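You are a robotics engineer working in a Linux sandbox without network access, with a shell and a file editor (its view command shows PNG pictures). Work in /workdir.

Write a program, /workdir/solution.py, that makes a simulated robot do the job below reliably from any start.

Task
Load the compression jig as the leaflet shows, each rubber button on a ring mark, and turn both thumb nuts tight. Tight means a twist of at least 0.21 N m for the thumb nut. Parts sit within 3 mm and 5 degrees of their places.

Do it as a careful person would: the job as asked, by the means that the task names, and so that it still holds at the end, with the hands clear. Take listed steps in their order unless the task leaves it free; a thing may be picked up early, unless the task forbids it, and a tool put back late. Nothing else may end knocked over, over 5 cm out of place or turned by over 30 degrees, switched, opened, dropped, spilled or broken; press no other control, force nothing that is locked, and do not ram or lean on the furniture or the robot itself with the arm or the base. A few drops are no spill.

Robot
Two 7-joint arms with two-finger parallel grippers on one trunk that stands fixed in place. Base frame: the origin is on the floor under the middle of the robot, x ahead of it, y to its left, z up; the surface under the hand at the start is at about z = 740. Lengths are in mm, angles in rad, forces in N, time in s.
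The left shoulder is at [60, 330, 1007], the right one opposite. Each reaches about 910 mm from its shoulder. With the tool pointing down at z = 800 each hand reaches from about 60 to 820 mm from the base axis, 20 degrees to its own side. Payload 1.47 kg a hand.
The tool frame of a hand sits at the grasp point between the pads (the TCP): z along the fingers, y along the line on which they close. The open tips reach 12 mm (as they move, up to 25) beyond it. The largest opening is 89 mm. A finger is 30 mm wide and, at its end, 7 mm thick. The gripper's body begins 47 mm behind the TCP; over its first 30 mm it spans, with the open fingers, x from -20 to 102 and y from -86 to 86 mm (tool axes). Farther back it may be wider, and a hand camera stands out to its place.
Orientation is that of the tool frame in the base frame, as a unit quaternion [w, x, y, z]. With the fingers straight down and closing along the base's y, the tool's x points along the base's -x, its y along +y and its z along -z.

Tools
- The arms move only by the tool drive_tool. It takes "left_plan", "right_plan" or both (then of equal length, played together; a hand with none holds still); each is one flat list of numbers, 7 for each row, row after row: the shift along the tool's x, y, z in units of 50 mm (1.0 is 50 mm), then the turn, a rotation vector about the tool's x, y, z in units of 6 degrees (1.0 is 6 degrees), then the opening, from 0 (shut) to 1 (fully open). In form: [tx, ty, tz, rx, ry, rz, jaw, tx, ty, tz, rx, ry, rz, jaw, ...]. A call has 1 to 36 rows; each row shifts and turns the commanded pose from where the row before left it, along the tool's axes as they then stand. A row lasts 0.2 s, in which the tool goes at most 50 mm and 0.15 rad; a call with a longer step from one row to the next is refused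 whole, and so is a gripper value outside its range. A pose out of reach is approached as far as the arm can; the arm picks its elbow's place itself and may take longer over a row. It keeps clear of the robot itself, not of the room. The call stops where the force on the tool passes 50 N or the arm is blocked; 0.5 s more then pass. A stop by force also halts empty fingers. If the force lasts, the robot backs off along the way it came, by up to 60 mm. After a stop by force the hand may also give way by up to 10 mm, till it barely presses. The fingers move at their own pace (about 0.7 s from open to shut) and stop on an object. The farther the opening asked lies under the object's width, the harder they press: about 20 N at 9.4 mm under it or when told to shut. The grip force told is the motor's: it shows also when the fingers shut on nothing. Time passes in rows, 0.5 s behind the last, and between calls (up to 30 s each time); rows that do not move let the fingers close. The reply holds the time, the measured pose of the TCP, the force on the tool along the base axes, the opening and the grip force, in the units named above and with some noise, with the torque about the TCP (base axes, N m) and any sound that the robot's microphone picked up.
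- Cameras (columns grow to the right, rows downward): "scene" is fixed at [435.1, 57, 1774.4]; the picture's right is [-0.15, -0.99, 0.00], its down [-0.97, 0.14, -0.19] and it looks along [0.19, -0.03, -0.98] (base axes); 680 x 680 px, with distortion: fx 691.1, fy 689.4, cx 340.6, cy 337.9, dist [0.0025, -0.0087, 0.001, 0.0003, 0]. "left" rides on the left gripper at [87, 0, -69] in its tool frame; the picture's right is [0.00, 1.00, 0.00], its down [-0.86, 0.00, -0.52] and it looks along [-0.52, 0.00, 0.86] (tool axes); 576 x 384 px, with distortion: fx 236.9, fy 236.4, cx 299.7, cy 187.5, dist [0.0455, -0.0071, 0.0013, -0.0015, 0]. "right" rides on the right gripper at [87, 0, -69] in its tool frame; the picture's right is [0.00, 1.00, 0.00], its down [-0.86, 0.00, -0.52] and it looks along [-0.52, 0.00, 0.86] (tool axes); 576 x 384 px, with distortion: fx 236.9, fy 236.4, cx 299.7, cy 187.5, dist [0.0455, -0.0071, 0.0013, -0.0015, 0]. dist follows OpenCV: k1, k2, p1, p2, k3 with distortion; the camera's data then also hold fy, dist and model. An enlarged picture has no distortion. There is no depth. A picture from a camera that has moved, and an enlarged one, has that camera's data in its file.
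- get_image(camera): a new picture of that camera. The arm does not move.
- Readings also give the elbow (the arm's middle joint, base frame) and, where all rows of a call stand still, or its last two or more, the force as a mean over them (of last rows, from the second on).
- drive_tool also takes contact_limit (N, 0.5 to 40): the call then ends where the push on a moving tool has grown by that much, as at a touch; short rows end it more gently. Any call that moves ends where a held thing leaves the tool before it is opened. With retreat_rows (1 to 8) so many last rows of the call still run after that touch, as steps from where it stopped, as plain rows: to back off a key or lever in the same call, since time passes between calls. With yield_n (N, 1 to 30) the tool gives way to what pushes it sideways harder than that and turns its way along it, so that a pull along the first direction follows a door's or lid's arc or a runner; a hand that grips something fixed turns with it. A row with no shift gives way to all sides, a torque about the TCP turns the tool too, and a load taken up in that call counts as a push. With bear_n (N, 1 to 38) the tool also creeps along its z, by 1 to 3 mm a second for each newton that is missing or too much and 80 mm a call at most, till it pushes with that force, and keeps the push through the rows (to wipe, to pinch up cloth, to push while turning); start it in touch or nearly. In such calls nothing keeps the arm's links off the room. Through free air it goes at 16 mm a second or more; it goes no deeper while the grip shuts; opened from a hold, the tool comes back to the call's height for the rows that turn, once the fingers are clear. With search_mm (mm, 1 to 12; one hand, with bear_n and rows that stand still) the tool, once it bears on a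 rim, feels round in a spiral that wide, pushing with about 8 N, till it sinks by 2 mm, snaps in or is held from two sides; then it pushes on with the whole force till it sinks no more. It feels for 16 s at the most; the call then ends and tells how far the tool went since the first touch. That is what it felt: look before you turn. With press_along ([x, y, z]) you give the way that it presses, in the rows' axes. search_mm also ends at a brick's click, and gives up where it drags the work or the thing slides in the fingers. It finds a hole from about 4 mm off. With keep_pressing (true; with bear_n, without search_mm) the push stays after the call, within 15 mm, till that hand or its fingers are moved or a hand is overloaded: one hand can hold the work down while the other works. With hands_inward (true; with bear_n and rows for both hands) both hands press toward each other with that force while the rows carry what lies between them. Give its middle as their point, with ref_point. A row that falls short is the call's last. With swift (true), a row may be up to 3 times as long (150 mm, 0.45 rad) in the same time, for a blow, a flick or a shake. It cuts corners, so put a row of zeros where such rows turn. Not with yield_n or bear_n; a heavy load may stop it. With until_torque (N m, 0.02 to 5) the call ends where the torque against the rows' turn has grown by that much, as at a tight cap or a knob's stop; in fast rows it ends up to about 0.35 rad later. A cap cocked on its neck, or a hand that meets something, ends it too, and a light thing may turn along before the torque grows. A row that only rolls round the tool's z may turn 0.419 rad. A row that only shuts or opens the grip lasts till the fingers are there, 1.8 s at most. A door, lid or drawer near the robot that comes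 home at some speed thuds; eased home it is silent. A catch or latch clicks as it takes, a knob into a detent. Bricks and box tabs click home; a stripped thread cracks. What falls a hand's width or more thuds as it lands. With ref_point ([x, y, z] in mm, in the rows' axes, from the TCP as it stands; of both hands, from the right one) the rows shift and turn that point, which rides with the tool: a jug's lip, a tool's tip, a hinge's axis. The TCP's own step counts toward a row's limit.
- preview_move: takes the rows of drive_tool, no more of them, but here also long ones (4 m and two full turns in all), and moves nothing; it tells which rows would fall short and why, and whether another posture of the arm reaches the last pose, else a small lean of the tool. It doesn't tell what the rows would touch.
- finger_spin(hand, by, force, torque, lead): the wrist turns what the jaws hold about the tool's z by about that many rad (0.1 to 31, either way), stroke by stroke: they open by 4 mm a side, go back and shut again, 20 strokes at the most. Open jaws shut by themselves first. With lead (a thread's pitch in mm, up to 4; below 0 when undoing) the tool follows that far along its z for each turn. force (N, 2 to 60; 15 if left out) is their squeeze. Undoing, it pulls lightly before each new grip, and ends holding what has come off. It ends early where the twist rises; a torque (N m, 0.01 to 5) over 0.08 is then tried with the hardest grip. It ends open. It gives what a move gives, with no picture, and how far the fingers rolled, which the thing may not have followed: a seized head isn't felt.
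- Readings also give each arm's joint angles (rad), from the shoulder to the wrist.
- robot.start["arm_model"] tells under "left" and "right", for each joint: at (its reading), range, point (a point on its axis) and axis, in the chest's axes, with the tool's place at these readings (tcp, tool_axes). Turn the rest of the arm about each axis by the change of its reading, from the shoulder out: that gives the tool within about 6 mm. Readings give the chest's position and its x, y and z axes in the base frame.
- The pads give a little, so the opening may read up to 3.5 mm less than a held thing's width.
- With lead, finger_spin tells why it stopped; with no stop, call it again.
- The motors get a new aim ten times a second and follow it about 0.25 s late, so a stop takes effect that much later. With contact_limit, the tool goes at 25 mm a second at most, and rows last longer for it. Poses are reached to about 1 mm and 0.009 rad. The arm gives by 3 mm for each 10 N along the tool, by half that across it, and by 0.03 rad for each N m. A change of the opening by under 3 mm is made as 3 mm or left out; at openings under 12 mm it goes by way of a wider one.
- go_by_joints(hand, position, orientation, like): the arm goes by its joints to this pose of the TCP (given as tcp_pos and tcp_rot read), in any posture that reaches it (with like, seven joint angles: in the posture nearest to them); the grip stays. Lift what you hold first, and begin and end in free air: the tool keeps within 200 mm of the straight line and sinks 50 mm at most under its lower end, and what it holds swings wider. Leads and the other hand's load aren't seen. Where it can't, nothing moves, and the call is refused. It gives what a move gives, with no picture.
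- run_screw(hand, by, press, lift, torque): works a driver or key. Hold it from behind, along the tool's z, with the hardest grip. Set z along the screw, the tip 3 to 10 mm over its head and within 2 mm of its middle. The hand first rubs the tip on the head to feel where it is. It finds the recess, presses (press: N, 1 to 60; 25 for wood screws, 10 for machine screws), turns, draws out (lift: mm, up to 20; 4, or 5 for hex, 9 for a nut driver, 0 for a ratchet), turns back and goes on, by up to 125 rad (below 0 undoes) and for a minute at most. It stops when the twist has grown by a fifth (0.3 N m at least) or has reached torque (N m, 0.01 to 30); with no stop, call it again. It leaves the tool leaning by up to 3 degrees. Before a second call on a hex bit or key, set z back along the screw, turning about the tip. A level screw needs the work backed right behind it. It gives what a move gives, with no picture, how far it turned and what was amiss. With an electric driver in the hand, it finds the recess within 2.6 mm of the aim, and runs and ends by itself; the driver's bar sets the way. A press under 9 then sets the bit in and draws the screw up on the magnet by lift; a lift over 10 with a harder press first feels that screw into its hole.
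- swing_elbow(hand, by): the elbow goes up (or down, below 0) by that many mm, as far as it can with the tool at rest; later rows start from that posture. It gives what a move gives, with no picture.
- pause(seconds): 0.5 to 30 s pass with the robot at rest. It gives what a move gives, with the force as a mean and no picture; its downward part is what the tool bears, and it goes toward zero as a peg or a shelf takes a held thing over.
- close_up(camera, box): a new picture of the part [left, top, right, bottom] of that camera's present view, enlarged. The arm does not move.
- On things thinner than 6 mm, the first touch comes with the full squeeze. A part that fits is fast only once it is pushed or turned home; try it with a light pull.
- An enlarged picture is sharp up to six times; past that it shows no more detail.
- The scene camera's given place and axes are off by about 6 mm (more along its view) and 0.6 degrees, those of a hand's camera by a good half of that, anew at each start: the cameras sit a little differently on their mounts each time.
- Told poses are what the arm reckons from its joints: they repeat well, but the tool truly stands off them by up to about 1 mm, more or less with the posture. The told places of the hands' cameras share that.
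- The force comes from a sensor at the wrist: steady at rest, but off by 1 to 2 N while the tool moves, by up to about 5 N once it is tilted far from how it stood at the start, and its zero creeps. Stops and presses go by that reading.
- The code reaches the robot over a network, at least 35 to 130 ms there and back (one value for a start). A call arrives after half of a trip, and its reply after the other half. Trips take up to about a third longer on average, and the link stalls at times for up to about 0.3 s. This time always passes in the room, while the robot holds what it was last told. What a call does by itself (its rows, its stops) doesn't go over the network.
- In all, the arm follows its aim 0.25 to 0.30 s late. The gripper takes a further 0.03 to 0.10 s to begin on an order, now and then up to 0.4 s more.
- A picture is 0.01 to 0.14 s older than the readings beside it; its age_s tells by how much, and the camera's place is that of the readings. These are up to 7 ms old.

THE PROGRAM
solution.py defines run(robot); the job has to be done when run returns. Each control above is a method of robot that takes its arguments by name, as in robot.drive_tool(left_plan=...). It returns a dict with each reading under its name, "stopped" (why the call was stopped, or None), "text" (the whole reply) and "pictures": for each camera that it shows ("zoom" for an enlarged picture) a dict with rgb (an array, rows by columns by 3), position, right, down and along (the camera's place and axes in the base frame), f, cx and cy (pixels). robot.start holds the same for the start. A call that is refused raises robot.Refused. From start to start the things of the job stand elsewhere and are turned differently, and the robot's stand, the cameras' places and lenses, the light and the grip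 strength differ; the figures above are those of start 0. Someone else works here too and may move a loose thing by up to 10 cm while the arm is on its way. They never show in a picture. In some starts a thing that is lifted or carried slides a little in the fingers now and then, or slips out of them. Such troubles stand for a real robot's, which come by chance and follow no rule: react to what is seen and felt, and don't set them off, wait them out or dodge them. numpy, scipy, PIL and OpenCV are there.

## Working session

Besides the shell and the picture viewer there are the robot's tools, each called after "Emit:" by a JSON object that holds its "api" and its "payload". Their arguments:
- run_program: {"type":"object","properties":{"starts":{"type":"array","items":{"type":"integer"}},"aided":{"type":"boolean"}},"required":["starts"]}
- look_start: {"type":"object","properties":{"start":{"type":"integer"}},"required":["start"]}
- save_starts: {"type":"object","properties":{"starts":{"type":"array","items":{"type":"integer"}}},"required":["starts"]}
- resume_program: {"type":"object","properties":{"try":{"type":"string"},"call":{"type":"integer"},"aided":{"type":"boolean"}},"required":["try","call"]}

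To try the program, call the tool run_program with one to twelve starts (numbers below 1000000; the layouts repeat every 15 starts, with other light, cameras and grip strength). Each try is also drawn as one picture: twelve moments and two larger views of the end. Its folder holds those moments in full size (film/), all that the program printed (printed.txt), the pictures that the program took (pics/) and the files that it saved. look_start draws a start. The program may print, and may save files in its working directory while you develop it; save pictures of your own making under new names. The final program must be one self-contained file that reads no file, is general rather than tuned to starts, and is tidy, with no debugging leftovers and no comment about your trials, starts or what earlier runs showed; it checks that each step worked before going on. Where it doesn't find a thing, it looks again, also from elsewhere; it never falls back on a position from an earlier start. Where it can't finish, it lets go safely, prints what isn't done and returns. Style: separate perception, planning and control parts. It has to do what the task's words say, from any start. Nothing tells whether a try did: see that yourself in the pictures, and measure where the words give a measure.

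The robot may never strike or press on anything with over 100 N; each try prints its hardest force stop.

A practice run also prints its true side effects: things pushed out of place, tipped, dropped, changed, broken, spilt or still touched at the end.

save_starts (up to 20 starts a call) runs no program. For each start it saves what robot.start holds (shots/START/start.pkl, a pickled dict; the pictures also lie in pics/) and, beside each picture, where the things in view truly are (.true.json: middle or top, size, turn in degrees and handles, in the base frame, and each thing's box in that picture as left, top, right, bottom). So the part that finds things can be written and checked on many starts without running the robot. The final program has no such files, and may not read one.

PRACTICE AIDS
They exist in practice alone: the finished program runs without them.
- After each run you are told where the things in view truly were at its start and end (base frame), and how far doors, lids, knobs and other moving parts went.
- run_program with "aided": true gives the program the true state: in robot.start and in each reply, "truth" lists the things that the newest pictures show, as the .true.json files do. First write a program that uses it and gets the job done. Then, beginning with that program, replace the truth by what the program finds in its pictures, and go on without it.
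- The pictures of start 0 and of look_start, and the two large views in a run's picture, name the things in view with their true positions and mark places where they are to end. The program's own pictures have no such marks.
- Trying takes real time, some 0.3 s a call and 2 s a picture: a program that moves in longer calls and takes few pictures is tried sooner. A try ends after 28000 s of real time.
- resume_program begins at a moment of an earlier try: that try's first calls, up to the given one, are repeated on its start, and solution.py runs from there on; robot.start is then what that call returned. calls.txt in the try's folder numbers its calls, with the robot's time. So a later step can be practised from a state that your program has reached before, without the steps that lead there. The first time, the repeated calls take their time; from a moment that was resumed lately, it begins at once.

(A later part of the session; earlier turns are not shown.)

```bash
cd /workdir; sed -n 1,420p src/f_job.py
```

```text
# ---------------------------------------------------------------------------
# The job
# ---------------------------------------------------------------------------

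WORK_AREA = Grid((700.0, -45.0), (235.0, 430.0))
LOOKOUTS = [np.array([x, y, TABLE]) for x in (570.0, 780.0) for y in (-40.0, -310.0, 230.0)]
HOVER = 58.0                            # above a grip, for the last look at a part
SEATED = 2.4                            # the most that a button may be off its mark
PITCH = 1.5
TWIST = 0.3                             # N m, with a margin over what counts as tight
LEAPFROG = 0.35                         # how far one nut may get ahead of the other
LONGEST_SPIN = 17.0                     # rad in one call
PATIENCE = 14                           # setbacks in a row without progress
TROUBLES = (Setback, ValueError, cv2.error)     # the last two arise where nothing can be fitted to a picture


class Job:
    def __init__(self, robot):
        self.link = Link(robot)
        self.hands = {side: Hand(self.link, side) for side in SHOULDERS}
        eye = View(self.link.lenses["scene"]).camera.p
        self.parking = {side: parking(side, eye, WORK_AREA) for side in SHOULDERS}
        self.bench = Bench()
        self.scene_mount = np.zeros(6)
        self.ready = False              # the jig is found and the cameras are squared
        self.origin = None              # where the part in the hand was taken from
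        self.setbacks = 0

    @property
    def variation(self):
        """A number between -1 and 1 that changes with each setback, so that no look is just repeated."""
        return float(np.sin(2.4 * self.setbacks))

    # Getting about

    def move_to(self, hand, goal):
        way = route(hand.side, hand.stance, goal, hand.boxes, self.bench.points())
        hand.follow(way, 26.0 if hand.held else 36.0)

    def travel(self, hand, goal):
        """Go to a place of work, with the other hand out of the way."""
        for other in self.hands.values():
            if other is not hand:
                self.park(other)
        self.move_to(hand, goal)
        hand.raise_elbow()

    def park(self, hand):
        if np.linalg.norm(hand.pose.p - self.parking[hand.side].p) > 15:
            self.move_to(hand, self.parking[hand.side])

    def park_both(self):
        for hand in self.hands.values():
            self.park(hand)

    # Looking

    def scene_close_up(self, points):
        return self.link.close_up("scene", View(self.link.lenses["scene"], self.scene_mount), points)

    def scene_view(self):
        self.park_both()
        length, width = WORK_AREA.half
        halves = [[at_height(WORK_AREA.middle, TABLE) + (x, y, 0) for x in (-length, length) for y in ends]
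                  for ends in ((-width, 15), (-15, width))]
        return Mosaic([self.scene_close_up(corners) for corners in halves], self.scene_mount)

    def survey(self):
        """See what lies loose on the bench; where parts are lacking, follow up the hints of them."""
        bench = self.bench
        view = self.scene_view()
        survey = survey_bench(view, WORK_AREA)
        bench.adopt(survey)
        for hint in survey.hints:
            if bench.lacks(hint.kind) and not bench.on_jig(hint) and bench.amended(hint):
                close = View(self.scene_close_up(surroundings(hint)), self.scene_mount)
                part = confirm_hint(close, hint, survey.white)
                if not part:
                    bench.doubted[hint] = None
                elif not part.among(bench.loose, 10.0) and bench.amended(part):
                    bench.loose.append(part)
        plate = bench.lacks("plate") and find_standing_plate(view, WORK_AREA, bench.newly_covered())
        if plate and bench.amended(plate) and self.topple(plate, plate):
            bench.doubted[plate] = None
            raise Setback("a plate stood on its edge and has been tipped over")

    def search(self, kind):
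        """Look for a thing that the scene camera does not show, with the hands' cameras."""
        bench, doubtful = self.bench, []

        def fits(thing):
            return thing.kind == kind and (kind == "base" or not bench.on_jig(thing))

        for place in LOOKOUTS:
            hand = self.hands["left" if place[1] > 0 else "right"]
            hand.opening = WIDE_OPEN
            heading = outward(hand.side, place) + 25 * self.variation
            self.travel(hand, camera_stance(hand.side, place, heading, 22, 280, 12))
            survey = survey_bench(hand.look(), Grid(place, 190))
            for thing in filter(fits, survey.things):
                if not thing.among(bench.doubted, 15.0):
                    return thing
                doubtful.append(thing)
            for hint in list(filter(fits, survey.hints))[:6]:
                if part := confirm_hint(hand.look(surroundings(hint)), hint, survey.white):
                    return part
        if not doubtful:
            raise Setback(f"no {kind} part is in sight")
        return max(doubtful, key=lambda thing: thing.score - sum(thing.among([other], 15.0) for other in bench.doubted))

    def find_jig(self):
        """Find the empty base, and use its ring marks to square all three cameras with the arms."""
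        view = self.scene_view()
        survey = survey_bench(view, WORK_AREA)
        bases = [thing for thing in survey.things if thing.kind == "base" and not thing.among(self.bench.doubted, 10)]
        self.bench.jig = (bases[0] if bases else self.search("base")).pose
        self.bench.adopt(survey)
        self.bench.take_stock()
        for hand in self.hands.values():
            if not hand.calibrated:
                self.calibrate(hand)
        if bases:
            self.scene_mount[:3] += view.told.R.T @ at_height(self.bench.jig.p - bases[0].p, 0.0)
        self.bench.doubted.clear()
        self.survey()
        self.bench.take_stock()
        self.ready = True

    def calibrate(self, hand):
        sightings = []
        inward = 1 if hand.side == "right" else -1
        jig = self.bench.jig
        for swing, lean in ((-60, 10), (20, 25), (85, 5)):
            heading = outward(hand.side, jig.p) + inward * swing + 15 * self.variation
            self.travel(hand, camera_stance(hand.side, jig.p, heading, lean, 215))
            view = hand.view()
            pose, share = locate_marks(view, jig, 20 if sightings else 40, (-3, 0, 3), (5, 5, 8, 0, 0, 3))
            if share < 0.6:
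                self.bench.doubted.update({} if sightings else {Thing("base", jig): None})
                raise Setback("the jig's ring marks do not show")
            sightings.append((view, hand.pose, pose))
            jig = Pose(at_height(pose.p, jig.p[2]), pose.R)
        mount, jig, miss = calibrate_mount(sightings, hand.width)
        if miss > 1.5:
            raise Setback("the views of the jig do not agree")
        hand.mount, hand.calibrated = mount, True
        hand.white = np.median([bench_colour(view, jig.p) for view, _, _ in sightings], axis=0)
        self.bench.jig = Pose(at_height(jig.p, TABLE + BASE_SIZE[2]), jig.R)

    def sight_jig(self, hand):
        """Stand over the jig and measure its place; returns the view."""
        bench = self.bench
        hand.opening = WIDE_OPEN
        self.travel(hand, camera_stance(hand.side, bench.jig.p, bench.jig.yaw - 90 + 10 * self.variation, 20, 220))
        view = hand.look(slab(bench.jig, (270, 110, 0)))
        jig, score = locate_jig(view, bench.jig, bench.level)
        if score < 0.35:
            jig, score = locate_jig(self.scene_view(), bench.jig, bench.level, 120, 30)
            bench.jig = jig if score > 0.35 else bench.jig
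            raise Setback("the jig is no longer where it was")
        bench.jig = jig
        return view

    def inspect(self, hand):
        """Look down on the jig: where it stands, and what lies on its top layer."""
        bench = self.bench
        view = self.sight_jig(hand)
        level = bench.level
        if level == len(LAYERS):
            slots = set(NUT_SLOTS.values())
            on_studs = {slot for slot in slots if nut_shows(view, bench.deck(level).along(slot.along), hand.white)}
            bench.gaps = {slot: bench.gaps.get(slot, 6.0) for slot in on_studs}
        elif bench.filled >= set(button_slots(level)) and plate_shows(view, bench.deck(level + 1)):
            bench.filled.add(Slot("plate", level))
            return
        else:
            slots = set(spacer_slots(level) + button_slots(level))
            on_studs = {slot for slot in spacer_slots(level) if spacer_score(view, bench.seat(slot).p) > 0.3}
        bench.filled = bench.filled - slots | on_studs
        self.sort_deck(hand, view, slots)

    def sort_deck(self, hand, view, slots):
        """Tell the parts on the top layer that sit in their slots from those that lie astray, on it or beside it."""
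        bench = self.bench
        deck, size = bench.deck(bench.level), PLATE_SIZE if bench.level else BASE_SIZE
        grid = Grid(deck.p, (90, 140), 0.7)

        def on_deck(thing):
            clear_of_studs = min(apart(thing.p, deck.along(stud)) for stud in STUDS) > 15
            return clear_of_studs and outside_slab(deck, size, thing.p) == 0

        parts = list(filter(on_deck, find_round_parts(view, grid, deck.p[2], hand.white, 0.9)))
        known = parts + [bench.seat(slot) for slot in slots & bench.filled]
        hints = list(filter(on_deck, find_hints(view, grid, deck.p[2], hand.white, known)))
        hints += [hint for hint in find_hints(view, grid, TABLE, hand.white, known)
                  if 0 < outside_slab(deck, size, hint.p) and outside_slab(bench.jig, BASE_SIZE, hint.p) < 22]
        confirmed = filter(None, (confirm_hint(view, hint, hand.white) for hint in hints if bench.wanting(hint.kind)))
        bench.hints = [hint for hint in confirmed if not hint.among(known, 10.0)]
        bench.loose = [thing for thing in bench.loose if not bench.on_jig(thing)]
        for part in parts:
            part.pose = locate_round_part(view, part.kind, part.pose, 2, (2, 2, 0, 0, 0, 0))[0]
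            seated = {slot for slot in slots if part.among([bench.seat(slot)], SEATED)}
            bench.filled |= seated
            bench.loose += [] if seated else [part]

    def sight_loose(self, hand, thing):
        """Where a loose part is exactly, if it plainly lies as it should, and which other parts show round it."""
        view = hand.look()
        if thing.kind == "plate":
            return locate_plate(view, thing.pose), []
        found, others = locate_upright(view, thing, hand.white)
        if found and found.kind == "nut":
            lying = locate_resting(hand.look(surroundings(found)), found, 10)
            found = found if lying.pose.tilt < 20 else None
        return found, others

    def examine(self, hand, thing):
        """Look straight down at a round part that is not plain to see; returns it as it lies."""
        bench = self.bench
        hand.opening = WIDE_OPEN
        self.travel(hand, camera_stance(hand.side, thing.p, outward(hand.side, thing.p) + 30 * self.variation, 16, 215))
        known = [other for other in bench.loose + list(map(bench.seat, bench.filled))
                 if other is not thing and other.kind != "plate" and other.floor >= thing.floor - 2]
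        view = hand.look(surroundings(thing, 58.0))
        part = locate_tumbled(view, thing, hand.white, known) or locate_upright(view, thing, hand.white)[0]
        if not part:
            bench.doubted[thing] = None
            raise Setback(f"the {thing.kind} part is no longer where it was")
        return part

    def sight_load(self, hand, view):
        """Measure how the held part lies in the jaws."""
        load = hand.load
        if load.kind == "plate":
            pose, score = locate_marks(view, load.pose, 10, (0,), (3, 3, 3, 0.5, 3, 1), PLATE_CIRCLES)
        else:
            pose, score = locate_held_part(view, load, unit(hand.stance.heading))
        if score < 0.15:
            raise Setback(f"the {load.kind} part does not lie square in the hand")
        hand.held = Thing(load.kind, hand.pose.inverse() @ pose)

    def sight_stud(self, view, along):
        """Correct the jig's place by the end of one stud."""
        expected = self.bench.stud_end(along)
        end, score = locate_stud(view, expected, 15, 6)
        if score < (0.25 if apart(end, expected) < 2.5 else 0.45):
            raise Setback("the stud does not show")
        self.bench.jig = self.bench.jig.shifted(end - expected)

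    # Handling parts

    def take(self, move):
        """Look closely at the part of a move and pick it up; one that has tumbled is set right instead."""
        hand, bench, planned = self.hands[move.side], self.bench, move.thing
        hover = grasp_stance(planned, move.take.heading, move.lean, move.take.draw).shifted(UP * HOVER)
        self.approach(hand, hover, open_for(planned.kind, move.take.draw))
        thing, others = self.sight_loose(hand, planned)
        if thing:
            return self.grip(move, thing, others)
        if planned.kind == "plate":
            bench.doubted[planned] = None
            raise Setback("the plate is no longer where it was")
        part = self.examine(hand, planned)
        if part.on_edge:
            self.dislodge(planned, part)
        thing = part.upright(planned.floor)
        if apart(thing.p, planned.p) > 12:
            bench.doubted[planned] = thing
            raise Setback(f"the {planned.kind} part is not where it seemed to be")
        self.approach(hand, hover, open_for(planned.kind))
        self.grip(move, thing, others)
        if part.pose.tilt > 90:
            self.flip(hand)
        return hand

    def approach(self, hand, stance, opening):
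        hand.opening = opening
        self.travel(hand, within_reach(hand.side, stance, 8.0))

    def grip(self, move, thing, others):
        hand, bench, kind = self.hands[move.side], self.bench, thing.kind
        heading = move.take.heading
        bench.mishaps.append((thing.p, heading))
        heading += wrap(thing.pose.yaw - heading, 180) if kind == "plate" else 0.0
        stance = grasp_stance(thing, heading, move.lean, move.take.draw)
        if any(clearance(stance, hand.boxes, thing_points(other)) < 0.5 for other in others):
            raise Setback(f"something lies too close to the {kind} part")
        hand.follow([within_reach(hand.side, stance.shifted(UP * rise), 3.0) for rise in (45, height_of(kind) + 5)], 16)
        if hand.feel_to(stance.p, 2.5, 4.0) > 2.5:
            raise Setback(f"a finger met something beside the {kind} part")
        hand.set_opening(0.0)
        if not hand.grips(width_of(kind)):
            raise Setback(f"the jaws did not close on the {kind} part")
        bench.mishaps.pop()
        bench.loose.remove(move.thing)
        hand.held = gripped(thing, hand.stance)
        self.origin = Thing(kind, Pose.level(hand.load.p, heading))
        hand.rise(24.0)
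        return hand

    def set_down(self, hand, goal, heading):
        """Stand the held part on what lies at a place, and let go."""
        self.travel(hand, carrying(hand.held, goal.p + UP * (SLIDE + 8), heading))
        hand.lower_to(goal.floor, 2.0, 3.0)
        hand.let_go()
        self.bench.loose.append(goal)
        hand.rise(26.0)

    def set_aside(self, move):
        self.set_down(self.take(move), move.goal, move.put.heading)

    def present(self, hand, top, heading):
        """Hold the part higher than the studs and beside its place, so that the camera sees both."""
        top = at_height(top, self.bench.stud_end(0)[2] + height_of(hand.held.kind) + 14)
        self.travel(hand, within_reach(hand.side, carrying(hand.held, top, heading)))

    def withdraw(self, hand):
        """Rise straight up until the empty fingers are above the studs."""
        hand.rise(max(self.bench.stud_end(0)[2] + 34 - hand.pose.p[2], 16.0))

    def pull_off(self, hand):
        """Lift the held part gently until it is above the studs; tells whether it came free."""
        height = self.bench.stud_end(0)[2] + 10 - hand.load.floor
        return height < 2 or hand.feel_to(hand.pose.p + UP * height, 2.5, 10.0) > -4

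    def sight_mark(self, hand, slot, deck, reach):
        """Measure the held button against the free ring marks; returns the deck's pose and how well they show."""
        free = [other.along for other in button_slots(slot.level) if other not in self.bench.filled]
        marks = np.concatenate([column(deck.along(mark), MARK_RADIUS + 8, deck.p[2], deck.p[2]) for mark in free])
        view = hand.look(np.concatenate([marks, column(hand.load.p, 22, hand.load.floor, hand.load.p[2])]))
        self.sight_load(hand, view)
        view.hide([column(hand.load.p, BUTTON.radius + 1, hand.load.floor - 1, hand.load.p[2])])
        circles = tuple(circle for circle in MARK_CIRCLES if circle.along in free)
        return locate_marks(view, deck, reach, (0,), (3, 3, 0, 0, 0, 1), circles)

    def seat_button(self, hand, slot, heading):
        """Stand the held button on its ring mark, aiming at that first from afar and then from close by."""
        bench = self.bench
        self.present(hand, bench.seat(slot).p - (14 + hand.stance.lean) * unit(heading), heading)
        deck, share = self.sight_mark(hand, slot, bench.deck(slot.level), 7)
        if share < 0.35:
            raise Setback("the ring mark does not show")
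        stance = carrying(hand.held, deck.along(slot.along, BUTTON.height), heading)
        above = within_reach(hand.side, replace(stance, p=at_height(stance.p, hand.pose.p[2])), 3.0)
        hand.follow([above, stance.shifted(UP * (SLIDE + 8))], 14)
        closer, share = self.sight_mark(hand, slot, deck, 2)
        stance = carrying(hand.held, (closer if share > 0.2 else deck).along(slot.along, BUTTON.height), heading)
        for height in (3.0, 0.0):       # the second, short move takes out what the first one missed by
            left = hand.feel_to(stance.p + UP * height, 2.0, 3.0)
            if left > 1.5:
                break
        if left + height > SLIDE:
            raise Setback("the button met something on its way down")
        hand.let_go()

    def aim_at_stud(self, hand, slot, heading):
        """Measure the held part against a stud's end, and stand with it right above its place."""
        bench = self.bench
        if slot.kind == "plate":
            heading += wrap(bench.jig.yaw - heading, 180)
            along = max(STUDS, key=lambda stud: bench.stud_end(stud) @ unit(heading))
            self.present(hand, bench.seat(slot).p + (44 + 4 * self.variation) * bench.jig.R[:, 1], heading)
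            self.sight_load(hand, hand.look())
            heading += wrap(hand.stance.heading - hand.load.pose.yaw, 180)
            end = bench.stud_end(along)
            view = hand.look(column(end, 22, end[2] - 18, end[2]))
        else:
            along = slot.along
            self.present(hand, bench.seat(slot).p - (18 + 0.4 * hand.stance.lean) * unit(heading), heading)
            end, load = bench.stud_end(along), hand.load
            view = hand.look(np.concatenate([column(load.p, 20, load.floor - 4, load.p[2]),
                                             column(end, 13, end[2] - 18, end[2])]))
            self.sight_load(hand, view)
        self.sight_stud(view, along)
        stance = carrying(hand.held, at_height(bench.seat(slot).p, end[2] + height_of(slot.kind) + 6), heading)
        for height in (4.0, 0.0):       # the second, short move takes out what the first one missed by
            hand.follow([stance.shifted(UP * height)], 6.0)

    def thread_on(self, hand, slot, heading):
        """Bring a spacer or a plate over the studs and lower it to its seat."""
        end, floor = self.bench.stud_end(0)[2], self.bench.seat(slot).floor
        for _ in range(2):
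            self.aim_at_stud(hand, slot, heading)
            if any(hand.lower_to(end - 6, 1.5, limit) < 2.0 for limit in (5.0, 9.0)) or hand.seek_stud():
                break
            if not self.pull_off(hand):
                break
        else:
            raise Setback(f"the {slot.kind} does not go onto the stud")
        if not any(hand.lower_to(floor + SLIDE, 3.5, limit) < 2.0 for limit in (7.0, 7.0, 10.0, 13.0)):
            raise Setback(f"the {slot.kind} does not go down to its seat")
        hand.lower_to(floor, 1.2, 5.0)
        hand.let_go()

    def start_nut(self, hand, slot, heading):
        """Set a nut over its stud's end and give it its first turns."""
        end = self.bench.stud_end(slot.along)[2]
        for _ in range(2):
            self.aim_at_stud(hand, slot, heading)
            hand.lower_to(end - 9, 1.0, 3.0)
            entered = hand.load.floor < end - 1.8 or hand.seek_stud()
            if entered and hand.load.floor > end - 7.5 or not self.pull_off(hand):
                break
        else:
            raise Setback("the nut does not go over its stud")
        self.bench.gaps[slot] = min(hand.load.floor, end - 3) - self.bench.deck(slot.level).p[2]
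        hand.held = None
        self.spin(slot, LONGEST_SPIN)

    def fill(self, slot):
        """Bring a part to a slot, by way of a nearer place if no one grip serves at both ends."""
        bench = self.bench
        self.clear_deck()
        if not bench.lying(slot.kind):
            self.survey()
        if not bench.lying(slot.kind):
            bench.loose.append(self.search(slot.kind))
        for _ in range(4):
            if move := plan_filling(bench, slot):
                break
```

```bash
cd /workdir; sed -n 420,720p src/f_job.py
```

```text
                break
            self.ease(plan_easing(bench, slot), bench.lying(slot.kind))
        else:
            raise Setback(f"no {slot.kind} part can be brought to the jig")
        hand = self.take(move)
        if hand.held.blank:
            hand, move = self.turn_over(hand, move.goal)
        ways = {"spacer": self.thread_on, "plate": self.thread_on, "nut": self.start_nut}
        ways.get(slot.kind, self.seat_button)(hand, slot, move.put.heading)
        bench.filled.add(slot)
        self.withdraw(hand)

    def spin(self, slot, angle):
        """Turn the nut between the jaws; tells how far it went and whether it is tight."""
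        hand = self.hands[slot.side]
        reply = self.link.call("finger_spin", hand=hand.side, by=float(angle), lead=PITCH, torque=TWIST)
        hand.opening = hand.width
        rolled = float(reply["fingers rolled"])
        self.bench.gaps[slot] -= PITCH * rolled / (2 * np.pi)
        return rolled, "torque" in (reply["stopped"] or "")

    def sight_nut(self, slot):
        """Stand over a nut on its stud, and measure its place and how far down the stud it is."""
        hand, bench, nut = self.hands[slot.side], self.bench, self.bench.seat(slot)
        hand.opening = open_for("nut") + 6
        stance = grasp_stance(nut, outward(hand.side, nut.p), 0.0)
        above = within_reach(hand.side, stance.shifted(UP * 26 - 6 * unit(stance.heading)))
        if apart(hand.pose.p, nut.p) < 12:
            hand.follow([above], 12.0)
        else:
            self.travel(hand, above)
        view = hand.look(column(nut.p, 25, nut.floor, nut.p[2] + 4))
        pose, score = locate_round_part(view, "nut", nut.pose, 9, (4, 4, 4, 0, 0, 0))
        if score < 0.4:
            raise Setback("the nut does not show on its stud")
        depth = stud_depth(view, pose)      # unlike a height, this reads alike in both hands' cameras
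        if depth is None and pose.p[2] < bench.stud_end(slot.along)[2] + 6:
            raise Setback("the stud does not show in the nut")
        bench.gaps[slot] += (pose.p[2] if depth is None else bench.stud_end(slot.along)[2] + depth) - nut.p[2]
        return Thing("nut", pose)

    def turn_nut(self, slot, nut, angle):
        hand = self.hands[slot.side]
        stance = grasp_stance(nut, outward(hand.side, nut.p), 0.0)
        hand.follow([stance.shifted(UP * 17), stance], 6.0)
        outcome = self.spin(slot, angle)
        hand.rise(22.0)
        return outcome

    # Parts that have tumbled, or lie in a tight place

    def dislodge(self, thing, part=None):
        """Tip a part over or bring it into the open. Either way, it has to be looked for afresh."""
        part = part or self.examine(self.hands["left" if thing.p[1] > 0 else "right"], thing)
        if not (part.on_edge and self.topple(thing, part) or self.pluck(thing, part)):
            self.bench.doubted[thing] = None
            raise Setback(f"no finger can get at the {part.kind} part")
        raise Setback(f"the {part.kind} part lay awkwardly and has been moved")

    def topple(self, thing, part):
        """Tip a part from its edge onto its face, if there is room for that."""
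        side, stroke = plan_topple(self.bench, thing, part)
        if side:
            hand = self.hands[side]
            self.approach(hand, stroke[0], 0.0)
            if hand.feel_to(stroke[1].p, 4.0, 4.0) < 3.0:
                hand.feel_to(stroke[3].p, 3.0, 6.0)
            hand.rise(30.0)
        return bool(side)

    def pluck(self, thing, part):
        """Carry a part into the open just as it lies, if there is a grip for that."""
        side, take, put = plan_pluck(self.bench, thing, part)
        if side:
            hand = self.hands[side]
            self.approach(hand, take.shifted(UP * 45), PLUCK_OPENING)
            hand.feel_to(take.p, 3.0, 4.0)
            hand.set_opening(0.0)
            hand.feel_to(take.p + UP * 45, 5.0, 8.0)
            boxes = np.concatenate([hand.boxes, [((-26, -16, 10), (26, 16, 48))]])
            hand.follow(route(side, hand.stance, put.shifted(UP * 30), boxes, self.bench.points(without=thing)), 20.0)
            hand.feel_to(put.p, 2.5, 3.0)
            hand.set_opening(PLUCK_OPENING)
            hand.rise(35.0)
        return bool(side)

    def flip(self, hand):
        """Take the held nut, which is collar up, to an open place and turn it over there, a quarter turn at a time."""
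        spot, heading = plan_flip(self.bench, hand.load, hand.side)
        if not spot:
            raise Setback("there is no room to turn the nut over")
        self.set_down(hand, spot, heading)
        for sweep in quarter_turns(spot, heading):
            hand.follow(sweep[-2:0:-1], 10.0)
            hand.feel_to(sweep[0].p, 2.5, 3.0)
            hand.set_opening(0.0)
            hand.follow(sweep[1:-1], 8.0)
            hand.feel_to(sweep[-1].p, 1.5, 3.0)
            hand.set_opening(open_for("nut"))
        hand.rise(30.0)
        raise Setback("the nut lay collar up and has been turned over")

    def turn_over(self, giver, seat):
        """Pass a plate that lies blank side up to the other hand, face to face; returns that hand and its move."""
        taker = self.hands["right" if giver.side == "left" else "left"]
        move = plan_move(self.bench, seat, [seat], [taker.side])
        if not move:
            raise Setback("the other hand can't bring the plate to the jig")
        offer, take, taken = plan_handover(giver.side, giver.held, move.lean)
        self.travel(giver, replace(offer, lean=giver.stance.lean))
        giver.follow([offer])
        taker.opening = open_for("plate", 8.0)
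        self.move_to(taker, drawn_back(take)[-1])
        taker.follow(drawn_back(take)[::-1], 20.0)
        taker.feel_to(take.p, 4.0, 5.0)
        taker.set_opening(0.0)
        if taker.grips(width_of("plate")):
            giver.let_go()
            taker.held, leaver, keeper = taken, giver, taker
        else:
            taker.set_opening(WIDE_OPEN)
            leaver, keeper = taker, giver
        leaver.follow(drawn_back(leaver.stance), 20.0)
        self.park(leaver)
        keeper.follow([replace(keeper.stance, lean=move.lean)])
        if keeper is giver:
            raise Setback("the other hand did not get hold of the plate")
        return taker, move

    def ease(self, move, things):
        """Set one of the things aside by a move; with none, dislodge the first of them."""
        if move:
            return self.set_aside(move)
        if things[0].kind == "plate":
            raise Setback("no plate can be gripped")
        self.dislodge(things[0])

    # The steps

    def clear_deck(self):
        """Set aside what lies loose on the jig."""
        bench = self.bench
        while strays := bench.strays():
            self.ease(plan_aside(bench, strays), strays)

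    def fill_all(self, slots):
        for slot in slots:
            if slot not in self.bench.filled:
                self.fill(slot)

    def draw_near(self):
        """Clear a lane and draw the jig by its studs until the hands can stand upright over them."""
        bench = self.bench
        for _ in range(12):
            if nut_margin(bench.jig) > LEAST_MARGIN - 1:
                return
            self.survey()
            shift = plan_drag(bench)
            lane = lane_of(bench.jig, shift)
            if not in_lane(bench, lane):
                self.drag(shift)
                self.inspect(self.hands["left"])
            while blocking := in_lane(bench, lane):
                self.ease(plan_aside(bench, blocking, lane), blocking)
        raise Setback("the jig does not come within reach")

    def drag(self, shift):
        hands = self.hands.values()
        for hand in hands:
            stance = stud_stance(self.bench, hand.side)
            hand.opening = 28.0
            self.move_to(hand, stance.shifted(UP * 50))
            if hand.feel_to(stance.p, 5.0, 5.0) > 4:
                raise Setback("a finger met something beside a stud")
        self.set_openings(0.0)
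        if not all(hand.grips(2 * STUD_RADIUS) for hand in hands):
            raise Setback("the jaws did not close on the studs")
        starts = {hand: hand.pose.p for hand in hands}
        for share in (0.3, 0.7, 1.0):
            plans = {hand.side: hand.shift_rows(starts[hand] + share * shift - hand.pose.p, 3.0) for hand in hands}
            self.link.drive(plans, contact_limit=20)
        moved = np.mean([hand.pose.p - starts[hand] for hand in hands], axis=0)
        self.bench.jig = self.bench.jig.shifted(at_height(moved, 0.0))
        self.set_openings(28.0)
        for hand in hands:
            self.withdraw(hand)

    def set_openings(self, opening):
        for hand in self.hands.values():
            hand.opening = opening
        self.link.drive({side: hand.still_rows(1) for side, hand in self.hands.items()})

    def load_layer(self, level):
        """Spacers, buttons and, once a look has borne these out, the plate."""
        bench = self.bench
        slots = spacer_slots(level) + button_slots(level)
        for _ in range(3):
            self.fill_all(slots)
            self.inspect(self.hands["left"])
            if bench.filled >= set(slots):
                break
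        else:
            raise Setback(f"the {LAYERS[level]} layer does not come right")
        self.fill_all([Slot("plate", level)])
        if not plate_shows(self.sight_jig(self.hands["left"]), bench.deck(level + 1)):
            bench.filled.remove(Slot("plate", level))
            raise Setback("the plate does not lie on its buttons")

    def fit_nut(self, slot):
        """Put a nut on its stud and run it down to the top plate."""
        self.fill_all([slot])
        for _ in range(5):
            nut = self.sight_nut(slot)
            gap = self.bench.gaps[slot]
            if gap < 1.2 or self.turn_nut(slot, nut, min(2 * np.pi * (gap - 0.6) / PITCH, LONGEST_SPIN))[1]:
                return
        raise Setback("the nut does not run down its stud")

    def tighten(self):
        """Turn the higher nut just past the other, so that the plates stay level, until neither gives any more."""
        gaps, tight = self.bench.gaps, set()
        for _ in range(40):
            slot = max(set(NUT_SLOTS.values()) - tight, key=gaps.get)
            nut = self.sight_nut(slot)
            travel = gaps[slot] - min(gaps.values()) + LEAPFROG
            rolled, firm = self.turn_nut(slot, nut, 2 * np.pi * min(travel / PITCH, 1.0))
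            tight = tight if rolled < 0.6 else set()
            tight |= {slot} if firm else set()
            if len(tight) == len(NUT_SLOTS):
                return
        raise Setback("the nuts do not get tight")

    def proceed(self):
        """Do whatever is still to be done."""
        bench = self.bench
        if not self.ready:
            self.find_jig()
        if bench.level == 0:
            self.fill_all(spacer_slots(0))
        while bench.level < len(LAYERS):
            self.draw_near()
            self.load_layer(bench.level)
        for slot in NUT_SLOTS.values():
            self.fit_nut(slot)
        self.tighten()
        self.park_both()

    # Keeping on

    def free_hands(self):
        for hand in self.hands.values():
            holds = hand.held and hand.grips(width_of(hand.held.kind))
            if holds and (not self.bench.on_jig(hand.load) or self.pull_off(hand)):
                self.set_down(hand, self.origin, self.origin.pose.yaw)
            elif hand.opening == 0:
                hand.held = None
                hand.set_opening(min(max(hand.width + 2 * JAW_PLAY, 20.0), WIDE_OPEN))
        self.park_both()

    def recover(self):
        """Free the hands and look at everything afresh."""
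        self.free_hands()
        if self.ready:
            self.inspect(self.hands["right" if self.setbacks % 2 else "left"])
            self.survey()

    def work(self):
        """Tells whether the job got done."""
        most_filled = stalled = 0
        while stalled < PATIENCE:
            try:
                if self.setbacks:
                    self.recover()
                self.proceed()
                return True
            except TROUBLES as setback:
                print("Setback:", setback)
                self.setbacks += 1
                stalled = 1 if len(self.bench.filled) > most_filled else stalled + 1
                most_filled = max(most_filled, len(self.bench.filled))
        return False

    def give_up(self):
        """Leave things safely, and say what is not done."""
        for _ in range(3):
            with suppress(*TROUBLES):
                self.free_hands()
                break
        missing = [f"{self.bench.wanting(kind)} {kind}" for kind in KIT if self.bench.wanting(kind)]
        print("Not done: the nuts are not tight; parts not in the jig:", ", ".join(missing) or "none")


def run(robot):
    job = Job(robot)
    if not job.work():
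        job.give_up()
```

```bash
cd /workdir; cat src/c_fit.py
```

```text
@dataclass(frozen=True)
class Circle:
    """A circle on a part's top: a drawn "line", the "rim" of a face or a "bore" in it."""
    along: float
    radius: float
    look: str


MARK_CIRCLES = tuple(Circle(mark, MARK_RADIUS, "line") for mark in MARKS)
PLATE_CIRCLES = MARK_CIRCLES + tuple(Circle(stud, PLATE_BORE, "bore") for stud in STUDS)
BLANK_CIRCLES = tuple(Circle(stud, BLANK_BORE, "bore") for stud in STUDS)


def face_circles(kind):
    shape = SHAPES[kind]
    rim = (Circle(0.0, shape.face, "rim"),)
    return rim + (Circle(0.0, shape.bore, "bore"),) if shape.bore else rim


def arc(centre, radius, first=0.0, last=360.0, count=72):
    return np.asarray(centre, float) + radius * np.array([unit(a) for a in np.linspace(first, last, count)])


def summit(before, top, after):
    """Where a peak lies between three samples of it, from the middle one."""
    return 0.5 * (before - after) / min(before - 2 * top + after, -1e-9)


def match_outline(view, middle, curves, reach, step, field_of=edge_field):
    """Slide curves (point lists round the level middle) to where the picture's edges follow them.

    Returns the middle's best place and the score there.
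    """
    flat = [np.array([view.lift(point, middle[2]) for point in curve]) - middle for curve in curves]
    size = max(abs(curve[:, :2]).max() for curve in flat) + 4 * step
    half = int(np.ceil(size / step))
    kernel = np.zeros((2 * half + 1,) * 2, complex)
    for curve in flat:
        tangents = np.gradient(curve[:, 0] + 1j * curve[:, 1])
        cells = np.round(curve[:, :2] / step).astype(int) + half
        np.add.at(kernel, tuple(cells.T), -(tangents / abs(tangents)) ** 2 / sum(map(len, flat)))
    grid = Grid(middle, (half + int(reach / step)) * step, step)
    edges = field_of(view.sample(grid.points(middle[2])))
    score = sum(cv2.matchTemplate(part(edges).astype(np.float32), part(kernel).astype(np.float32), cv2.TM_CCORR)
                for part in (np.real, np.imag))
    score = ndimage.gaussian_filter(score, 0.8)
    cell = np.unravel_index(score.argmax(), score.shape)
    around = np.pad(score, 1, mode="edge")[cell[0]:cell[0] + 3, cell[1]:cell[1] + 3]
    between = [summit(*around[:, 1]), summit(*around[1])]
    return grid.point(np.add(cell, between) + half, middle[2]), float(score[cell])


def trace_circle(view, pose, circle, span, count=60):
    """Lines of sight (camera axes) to a circle's points, and the share of it that is in sight."""
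    pixel = view.pixel_size(pose.along(circle.along))
    step = pixel / 2
    offsets = np.arange(-span - 3 * pixel, span + 3 * pixel, step)
    offsets = offsets[::-1] if circle.look == "bore" else offsets
    spokes = arc(np.zeros(3), 1.0, 0, 360, 3 * count + 1)[:-1]
    points = pose.to_world([circle.along, 0, 0] + spokes[:, None] * (circle.radius + offsets)[:, None])
    profile = tone(view.sample(points)).reshape(count, 3, -1, 3).mean(1)
    if circle.look == "line":
        width = max(0.3, 0.8 * pixel) / step
        grey = profile.mean(-1) - profile.mean(-1)[:, len(offsets) // 2, None]
        response = ndimage.gaussian_filter1d(grey, width, axis=1, order=2, truncate=3) * width ** 2
    else:
        response = np.linalg.norm(ndimage.gaussian_filter1d(profile, 2.0, axis=1, order=1, truncate=3), axis=-1)
    inside = abs(offsets) <= span
    seen = np.isfinite(response[:, inside]).all(1)
    if not seen.any():
        return np.zeros((0, 3)), 0.0
    noise = np.percentile(abs(response[seen][:, inside]), 20)
    rays = []
    for spoke in np.flatnonzero(seen):
        line = np.nan_to_num(response[spoke])
        least = max(0.025, 0.9 * line[inside].max()) if circle.look == "line" else \
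            max(0.003, min(3.0 * noise, 0.9 * line[inside].max()), 0.15 * line[inside].max())
        tops = np.flatnonzero(inside[1:-1] & (line[1:-1] > least) & (line[1:-1] >= line[:-2]) & (line[1:-1] > line[2:]))
        if len(tops):
            part = summit(*line[tops[0]:tops[0] + 3])
            row = points[3 * spoke + 1, tops[0] + 1:tops[0] + 3]
            rays.append(view.camera.to_local(row[0] + part * (row[1] - row[0])))
    return np.reshape(rays, (-1, 3)), float(seen.mean())


def circle_misses(camera, pose, circle, rays):
    """How far outside the circle each line of sight meets its plane."""
    eye = pose.to_local(camera.p)
    rays = rays @ camera.R.T @ pose.R
    hits = eye - rays * (eye[2] / rays[:, 2:])
    return np.hypot(hits[:, 0] - circle.along, hits[:, 1]) - circle.radius


def fit_circles(view, guess, circles, freedom, spans=(1.5, 0.7)):
    """Refine a pose by its circles; freedom is the spread along its x, y, z and of the turns about them.

    Returns the pose and the share of the circles' length that agrees with it.
    """
    spread = np.concatenate([freedom[:3], np.radians(freedom[3:])])
    scale = max(0.08, 0.3 * view.pixel_size(guess.p))

    def posed(x):
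        change = x * spread
        return guess @ Pose(change[:3], turn(change[3:]))

    def misses(x):
        return np.concatenate([circle_misses(view.camera, posed(x), circle, rays) for circle, rays in traced])

    def cost(x):
        scaled = misses(x) / scale
        return np.concatenate([0.5 * np.sign(scaled) * np.sqrt(np.log1p(scaled ** 2)), x])

    x = np.zeros(6)
    for span in spans:
        traced = [(circle, trace_circle(view, posed(x), circle, max(span, 5 * scale))[0]) for circle in circles]
        if sum(len(rays) for _, rays in traced) < 12:
            return guess, 0.0
        x = least_squares(cost, x, diff_step=1e-4, max_nfev=40).x
    return posed(x), float((abs(misses(x)) < 2.5 * scale).sum() / (60 * len(circles)))


def locate_marks(view, guess, reach, turns=(0.0,), freedom=(3, 3, 3, 0, 0, 3), circles=MARK_CIRCLES):
    """The pose of the base's or a plate's top from its ring marks, or else its holes, sought round a guess."""
    step = max(0.35, 0.8 * view.pixel_size(guess.p))
    lines = [circle for circle in circles if circle.look == "line"]
    tries = []
    for angle in turns:
        pose = guess.turned(angle)
        curves = [pose.to_world(arc([circle.along, 0, 0], circle.radius, count=120)) for circle in lines or circles]
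        middle, score = match_outline(view, pose.p, curves, reach, step, line_field if lines else edge_field)
        tries.append((score, Pose(middle, pose.R)))
    best = max(tries, key=lambda entry: entry[0])[1]
    return fit_circles(view, best, circles, np.array(freedom, float), (2.2, 1.2, 0.7))


def locate_plate(view, guess):
    """A loose plate, or None. It may lie higher or lower than guessed, slant, or have its blank side up."""
    ways = ((guess.p[2] - TABLE, 0), (22, 0), (8, 0), (15, 5), (15, -5), (30, 0), (26, 4), (26, -4), (20, 9), (20, -9))
    for circles, least in ((PLATE_CIRCLES, 0.45), (BLANK_CIRCLES, 0.65)):
        tries = []
        for height, pitch in ways:
            level = Pose.level(at_height(guess.p, TABLE + height), guess.yaw)
            pose = level @ Pose(np.zeros(3), turn([0, np.radians(pitch), 0]))
            tries.append(locate_marks(view, pose, 18, (-4, -2, 0, 2, 4), (3, 3, 2, 1, 2, 3), circles))
            if tries[-1][1] > least + 0.15:
                break
        pose, share = max(tries, key=lambda entry: entry[1])
        if share > least:
            return Thing("plate", pose, share, blank=circles is BLANK_CIRCLES)
    return None


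def find_standing_plate(view, grid, covered):
    """A plate that stands on its long edge, in one of the patches where the bench is newly covered; or None."""
    length, width, thickness = PLATE_SIZE
    labels, count = ndimage.label(ndimage.binary_opening(covered, iterations=3))
    for label in range(1, count + 1):
        cell, sides, angle = cv2.minAreaRect(np.argwhere(labels == label).astype(np.float32))
        if not 0.6 * length < max(sides) * grid.step < 1.4 * length:
            continue
        tries = []
        for yaw in angle + 90 * (sides[1] > sides[0]) + np.arange(-12.0, 13.0):
            top = Pose.level(view.lift(grid.point(cell, TABLE + width / 2), TABLE + width), yaw)
            edges = [top.to_world([(x, y / 2, 0) for x in np.arange(-length / 2, length / 2)])
                     for y in (-thickness, thickness)]
            tries.append((*match_outline(view, top.p, edges, 40, 1.0), top.R))
        middle, score, axes = max(tries, key=lambda entry: entry[1])
        if score > 0.65:
            on_edge = Pose(middle - UP * width / 2, axes @ turn([np.pi / 2, 0, 0]))
            return Thing("plate", on_edge.shifted(on_edge.R[:, 2] * thickness / 2), score)
    return None


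def locate_stud(view, guess, shank, reach=2.5):
    """The middle of a stud's end, by its chamfer and by the sides of this length of its shank."""
    away = bearing(guess - view.camera.p)
    curves = [arc(guess, STUD_FACE), arc(guess - UP, STUD_RADIUS - 0.04)]
    curves += [guess + STUD_RADIUS * unit(away + side) - UP * np.linspace(1, shank, 24)[:, None] for side in (-90, 90)]
    step = max(0.08, view.pixel_size(guess))
    return match_outline(view, guess, curves, reach, step, lambda rgb: edge_field(rgb, 1.0, 0.012))


def jig_outline(jig, level):
    """The base's edges, the ends of its top plate and the ends of its studs."""
    def edge(start, end):
        return jig.to_world(np.linspace(start, end, int(np.linalg.norm(np.subtract(end, start)) / 0.7)))

    x, y = BASE_SIZE[0] / 2 - 0.8, BASE_SIZE[1] / 2 - 0.3
    curves = [edge((-x, side * y, 0), (x, side * y, 0)) for side in (-1, 1)]
    x, y = (PLATE_SIZE[0] / 2, PLATE_SIZE[1] / 2) if level else (x, y)
    z = level * LAYER_HEIGHT
    curves += [edge((side * x, -y, z), (side * x, y, z)) for side in (-1, 1)]
    return curves + [arc(jig.along(stud, STUD_LENGTH - 0.5), STUD_RADIUS - 0.2, count=45) for stud in STUDS]


def locate_jig(view, guess, level, reach=12.0, swing=5.0):
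    """The base's pose, seen from above, and how clearly its outline shows. Stud ends or marks make it exact."""
    step = 1.5 * max(0.4, view.pixel_size(guess.p))
    tries = []
    for angle in np.arange(-swing, swing + 0.1):
        pose = guess.turned(angle)
        middle, score = match_outline(view, pose.p, jig_outline(pose, level), reach, step)
        tries.append((Pose(middle, pose.R), score))
    jig, score = max(tries, key=lambda entry: entry[1])
    (right, left), scores = zip(*(locate_stud(view, jig.along(stud, STUD_LENGTH), 10, 5) for stud in STUDS))
    if min(scores) > 0.3 and abs(apart(right, left) - 2 * STUDS[1]) < 3.0:
        return Pose.level(at_height((right + left) / 2, jig.p[2]), bearing(left - right)), score
    top, share = locate_marks(view, jig.shifted(UP * level * LAYER_HEIGHT), 9, (-2, 0, 2))
    return (Pose(at_height(top.p, jig.p[2]), top.R) if share > 0.6 else jig), score


def locate_round_part(view, kind, guess, reach, freedom):
    """The pose of a round part's top face, sought round a guess, and how clearly its outline shows."""
    shape = SHAPES[kind]
    away = bearing(guess.p - view.camera.p)
    curves = [guess.to_world(arc(np.zeros(3), circle.radius)) for circle in face_circles(kind)]
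    if not shape.bore:
        curves.append(arc(guess.p - guess.R[:, 2] * shape.height, shape.radius, away + 100, away + 260, 32))
    middle, score = match_outline(view, guess.p, curves, reach, max(0.25, 0.8 * view.pixel_size(guess.p)))
    return fit_circles(view, Pose(middle, guess.R), face_circles(kind), np.array(freedom, float))[0], score


def locate_upright(view, guess, white):
    """A round part that plainly stands flat near a guess, or None, and the other parts round it."""
    others = [other for other in find_round_parts(view, Grid(guess.p, 75), guess.floor, white)
              if apart(other.p, guess.p) > 20]
    for found in find_kind(view, Grid(guess.p, 42, 0.6), guess.kind, guess.floor, white, 0.75):
        pose, score = locate_round_part(view, guess.kind, found.pose, 3, (2, 2, 0, 0, 0, 0))
        if apart(pose.p, guess.p) < 15 and score > 0.68:
            return Thing(guess.kind, pose, score), others
    return None, others


def rims_of(kind):
    return [arc(-UP * depth, radius, count=int(5 * radius)) for radius, *ends in drums_of(kind) for depth in ends]


def outline_of(thing, eye):
    """The edges of a round part that show from the eye, however it lies."""
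    shape, drums, eye = SHAPES[thing.kind], drums_of(thing.kind), thing.pose.to_local(eye)
    curves = rims_of(thing.kind)
    curves += [arc(-UP * depth, shape.bore, count=30) for depth in (0.0, shape.height) if shape.bore]
    for radius, upper, lower in drums:
        spread = np.degrees(np.arccos(min(radius / np.hypot(*eye[:2]), 1.0)))
        curves += [radius * unit(bearing(eye) + side * spread) - UP * np.arange(upper, lower, 1.2)[:, None]
                   for side in (-1, 1)]
    shown = []
    for curve in curves:
        sights = curve[:, None] + (eye - curve)[:, None] / np.linalg.norm(eye) * np.arange(1.0, 30.0)[:, None]
        across, depth = np.hypot(sights[..., 0], sights[..., 1]), -sights[..., 2]
        hidden = np.any([(across > shape.bore + 0.1) & (across < radius - 0.1) & (depth > upper) & (depth < lower)
                         for radius, upper, lower in drums], axis=(0, 2))
        runs = np.split(np.arange(len(curve)), np.flatnonzero(np.diff(hidden)) + 1)
        shown += [thing.pose.to_world(curve[run]) for run in runs if len(run) > 3 and not hidden[run[0]]]
    return shown


def silhouette_of(thing, view):
    """A round part's outer contour, anticlockwise, as the view shows it at the height of the part's middle."""
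    rims = thing.pose.to_world(np.concatenate(rims_of(thing.kind)))
    rims = np.array([view.lift(point, thing.middle[2]) for point in rims])
    corners = cv2.convexHull(rims[:, :2].astype(np.float32), returnPoints=False)[:, 0]
    hull = rims[[*corners, corners[0]]]
    lengths = np.cumsum(np.linalg.norm(np.diff(hull, axis=0, prepend=hull[:1]), axis=1))
    return np.column_stack([np.interp(np.arange(0.0, lengths[-1], 0.6), lengths, axis) for axis in hull.T])


def resting(kind, ground, tilt, yaw):
    """A round part that rests on a point of the ground, with its top tilted toward the yaw."""
    axes = turn(UP * np.radians(yaw)) @ turn([0.0, np.radians(tilt), 0.0])
    top = at_height(axes[:, 2] * height_of(kind) / 2, -(np.concatenate(rims_of(kind)) @ axes[2]).min())
    return Thing(kind, Pose(ground + top, axes))


def locate_resting(view, guess, reach):
    """How a round part lies that may have tumbled: on either face, leaning or on its edge."""
    def attempt(tilt, yaw):
        part = resting(guess.kind, at_height(guess.p, guess.floor), tilt, yaw)
        curves = [silhouette_of(part, view)] if guess.kind == "spacer" and tilt else outline_of(part, view.camera.p)
        top, score = match_outline(view, part.p, curves, reach, 0.45, lambda rgb: edge_field(rgb, 0.9, 0.03))
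        length = sum(np.linalg.norm(np.diff(view.project(curve), axis=0), axis=1).sum() for curve in curves)
        return (score - 0.25) * length, tilt, yaw, Thing(guess.kind, Pose(top, part.pose.R), score)

    two_faced = guess.kind == "nut"
    tries = [attempt(tilt, 0) for tilt in (0, 180)[:1 + two_faced]]
    for tilt in (35, 52, 70, 90):
        coarse = [attempt(tilt, yaw) for yaw in range(0, 360 if two_faced or tilt != 90 else 180, 12)]
        yaw = max(coarse, key=lambda entry: entry[0])[2]
        tries += [attempt(tilt, yaw + change) for change in (-6, -3, 0, 3, 6)]
    return max(tries, key=lambda entry: entry[0])[3]


def stands_out(view, part, white):
    """Whether a fitted outline is filled with the part's colour and is sharp on all four sides."""
    contour = silhouette_of(part, view)
    normals = np.cross(np.gradient(contour, axis=0), UP)
    normals /= np.linalg.norm(normals, axis=1)[:, None]
    across = tone(view.sample(contour[:, None] + normals[:, None] * np.linspace(-2.0, 2.0, 11)[:, None]))
    across = ndimage.uniform_filter1d(np.nan_to_num(across), 5, axis=0, mode="wrap")
    steps = abs(across[:, 3:] - across[:, :-3]).max((1, 2))
    sides = np.round([(bearing(normal) - bearing(part.pose.R[:, 2])) / 90 for normal in normals]) % 4
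    inside = part.middle + (contour - part.middle)[:, None] * np.linspace(0.6, 0.85, 4)[:, None]
    masks = colour_masks(view.sample(inside), white)
    own = masks[part.kind] | masks["black"] if part.kind == "spacer" else masks[part.kind]
    return part.score > 0.45 and own.mean() > 0.72 and min(steps[sides == side].mean() for side in range(4)) > 0.18


def confirm_hint(view, hint, white):
    """A hint, moved to the part's true place, if the view does show a part there; else None."""
    part = locate_resting(view, hint, 12)
    return replace(part.upright(hint.floor), score=0.0) if stands_out(view, part, white) else None


def locate_tumbled(view, guess, white, known):
    """A part that lies anyhow, by way of the patches of its colour near the guess; None if it does not show."""
    hints = find_hints(view, Grid(guess.p, 70, 0.7), guess.floor, white, known)
    starts = sorted((hint for hint in hints if hint.among([guess], 40.0)), key=lambda hint: apart(hint.p, guess.p))
    if guess.kind == "spacer":          # its colour is also that of shadows and of the jig
        starts.insert(0, guess)
    parts = [locate_resting(view, start, 14) for start in starts[:3]]
    return max((part for part in parts if stands_out(view, part, white)), key=lambda part: part.score, default=None)


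def locate_held_part(view, load, ahead):
    """The pose and score of a round part in the jaws. It may have slid down there, which looks like a shift ahead."""
    pose, score = locate_round_part(view, load.kind, load.pose, 8, (4, 4, 0, 0, 0, 0))
    ray = pose.p - view.camera.p
    sunk = ((pose.p - load.p) @ ahead) * ray[2] / (ray @ ahead)
    top = view.lift(pose.p, load.p[2] - (min(sunk, SLIDE) if sunk > 1.5 else 0.0))
    return Pose(top - 0.5 * ((top - load.p) @ ahead) * ahead, pose.R), score


def spacer_score(view, top):
    """How clearly a spacer shows that sits on a stud with its top's middle here."""
    shape = SHAPES["spacer"]
    return match_outline(view, top, [arc(top, shape.radius - 0.2)], 3.0, 0.8 * view.pixel_size(top))[1]


def plate_shows(view, top):
    """Whether a plate lies with its top here. The ring marks of the layer below differ in nothing but their height."""
    seen, share = locate_marks(view, top, 3)
    return share > 0.6 and abs(seen.p[2] - top.p[2]) < PLATE_SIZE[2] / 2


def nut_shows(view, foot, white):
    """Whether a nut sits on the stud that comes out of the top plate here."""
    found = find_kind(view, Grid(foot, 40, 0.7), "nut", foot[2] + 4, white, 0.75)
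    return any(apart(nut.p, foot) < 10 for nut in found)


def stud_depth(view, nut):
    """How deep the stud's end lies under a nut's top, by its far edge as it shows in the bore; or None."""
    away = bearing(nut.p - view.camera.p)
    depths = np.arange(0.5, 11.3, 0.05)
    edges = arc(nut.p, STUD_FACE, away - 25, away + 25, 21) - UP * depths[:, None, None]
    blue = tone(view.sample(edges))[..., 2].mean(1)     # steel reflects it and brass does not
    rises = np.nan_to_num(ndimage.gaussian_filter1d(blue, 4.0, order=1, mode="nearest"))
    return float(depths[rises.argmax()]) if rises.max() > 0.035 else None


def pad_edges(opening):
    """Two straight edges of each finger's pad in the tool's frame: one across its tip and one up its back."""
    tip, gap = tip_length(opening) - 1.75, opening / 2 - 0.5
    return [np.array([(x, side * gap, z) for x, z in ends]) for side in (-1, 1)
            for ends in (((5, tip), (-11, tip)), ((-13.65, tip - 6), (-13.65, tip - 34)))]


def trace_pad(view, edge, span):
    """Lines of sight (camera axes) to where the dark finger ends, along one edge of its pad."""
    points = np.linspace(*edge, 14)[:, None] - np.arange(-span, span, 0.15)[:, None] * [0, np.sign(edge[0, 1]), 0]
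    rises = np.nan_to_num(ndimage.gaussian_filter1d(view.sample(points).mean(-1), 2.5, axis=1, order=1))
    tops = rises[:, 1:-1].argmax(1) + 1
    return view.camera.to_local([row[top] + summit(*rise[top - 1:top + 2]) * (row[1] - row[0])
                                 for row, rise, top in zip(points, rises, tops)])


def edge_misses(camera, edge, rays):
    """How far each line of sight passes from a straight edge."""
    normals = np.cross(rays @ camera.R.T, edge[1] - edge[0])
    return normals @ (edge[0] - camera.p) / np.linalg.norm(normals, axis=1)


def calibrate_mount(sightings, opening):
    """The error of a hand camera's mount, from views of its own fingers and of the base's marks.

    Each sighting is (view, the tool's pose, the base's pose).
    Returns the error, the base's pose and the misfit.
    """
    marks = [(view, circle, trace_circle(view, base, circle, 1.0)[0])
             for view, _, base in sightings for circle in MARK_CIRCLES]
    first, tool, start = sightings[0]
    fingers = copy(first).stand_at(tool.inverse() @ first.told)
    fingers.rgb = np.max([view.rgb for view, _, _ in sightings], axis=0)    # only the fingers stay dark in all
    spread = np.array([5, 5, 6, 0.007, 0.007, 0.007, 50, 50, 0.7, 20])

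    def unpack(x):
        x = x * spread
        return x[:6], Pose.level(at_height(start.p, TABLE + BASE_SIZE[2]) + x[6:9], start.yaw + x[9])

    def misses(x):
        mount, base = unpack(x)
        lens = Pose(mount[:3], turn(mount[3:]))
        return (np.concatenate([circle_misses(view.told @ lens, base, circle, rays) for view, circle, rays in marks]),
                np.concatenate([edge_misses(fingers.told @ lens, edge, rays) for edge, rays in pads]))

    def cost(x):
        of_marks, of_pads = misses(x)
        softened = np.sign(of_pads) * np.sqrt(2 * np.hypot(1, of_pads / 0.15) - 2)
        return np.concatenate([0.25 * of_marks, 0.7 * softened, x])

    x = np.zeros(10)
    for span in (16.0, 5.0, 2.0):
        fingers.mount = unpack(x)[0]
        pads = [(edge, trace_pad(fingers.stand_at(fingers.told), edge, span)) for edge in pad_edges(opening)]
        x = least_squares(cost, x).x
    return (*unpack(x), max(float(np.median(abs(miss))) for miss in misses(x)))
```

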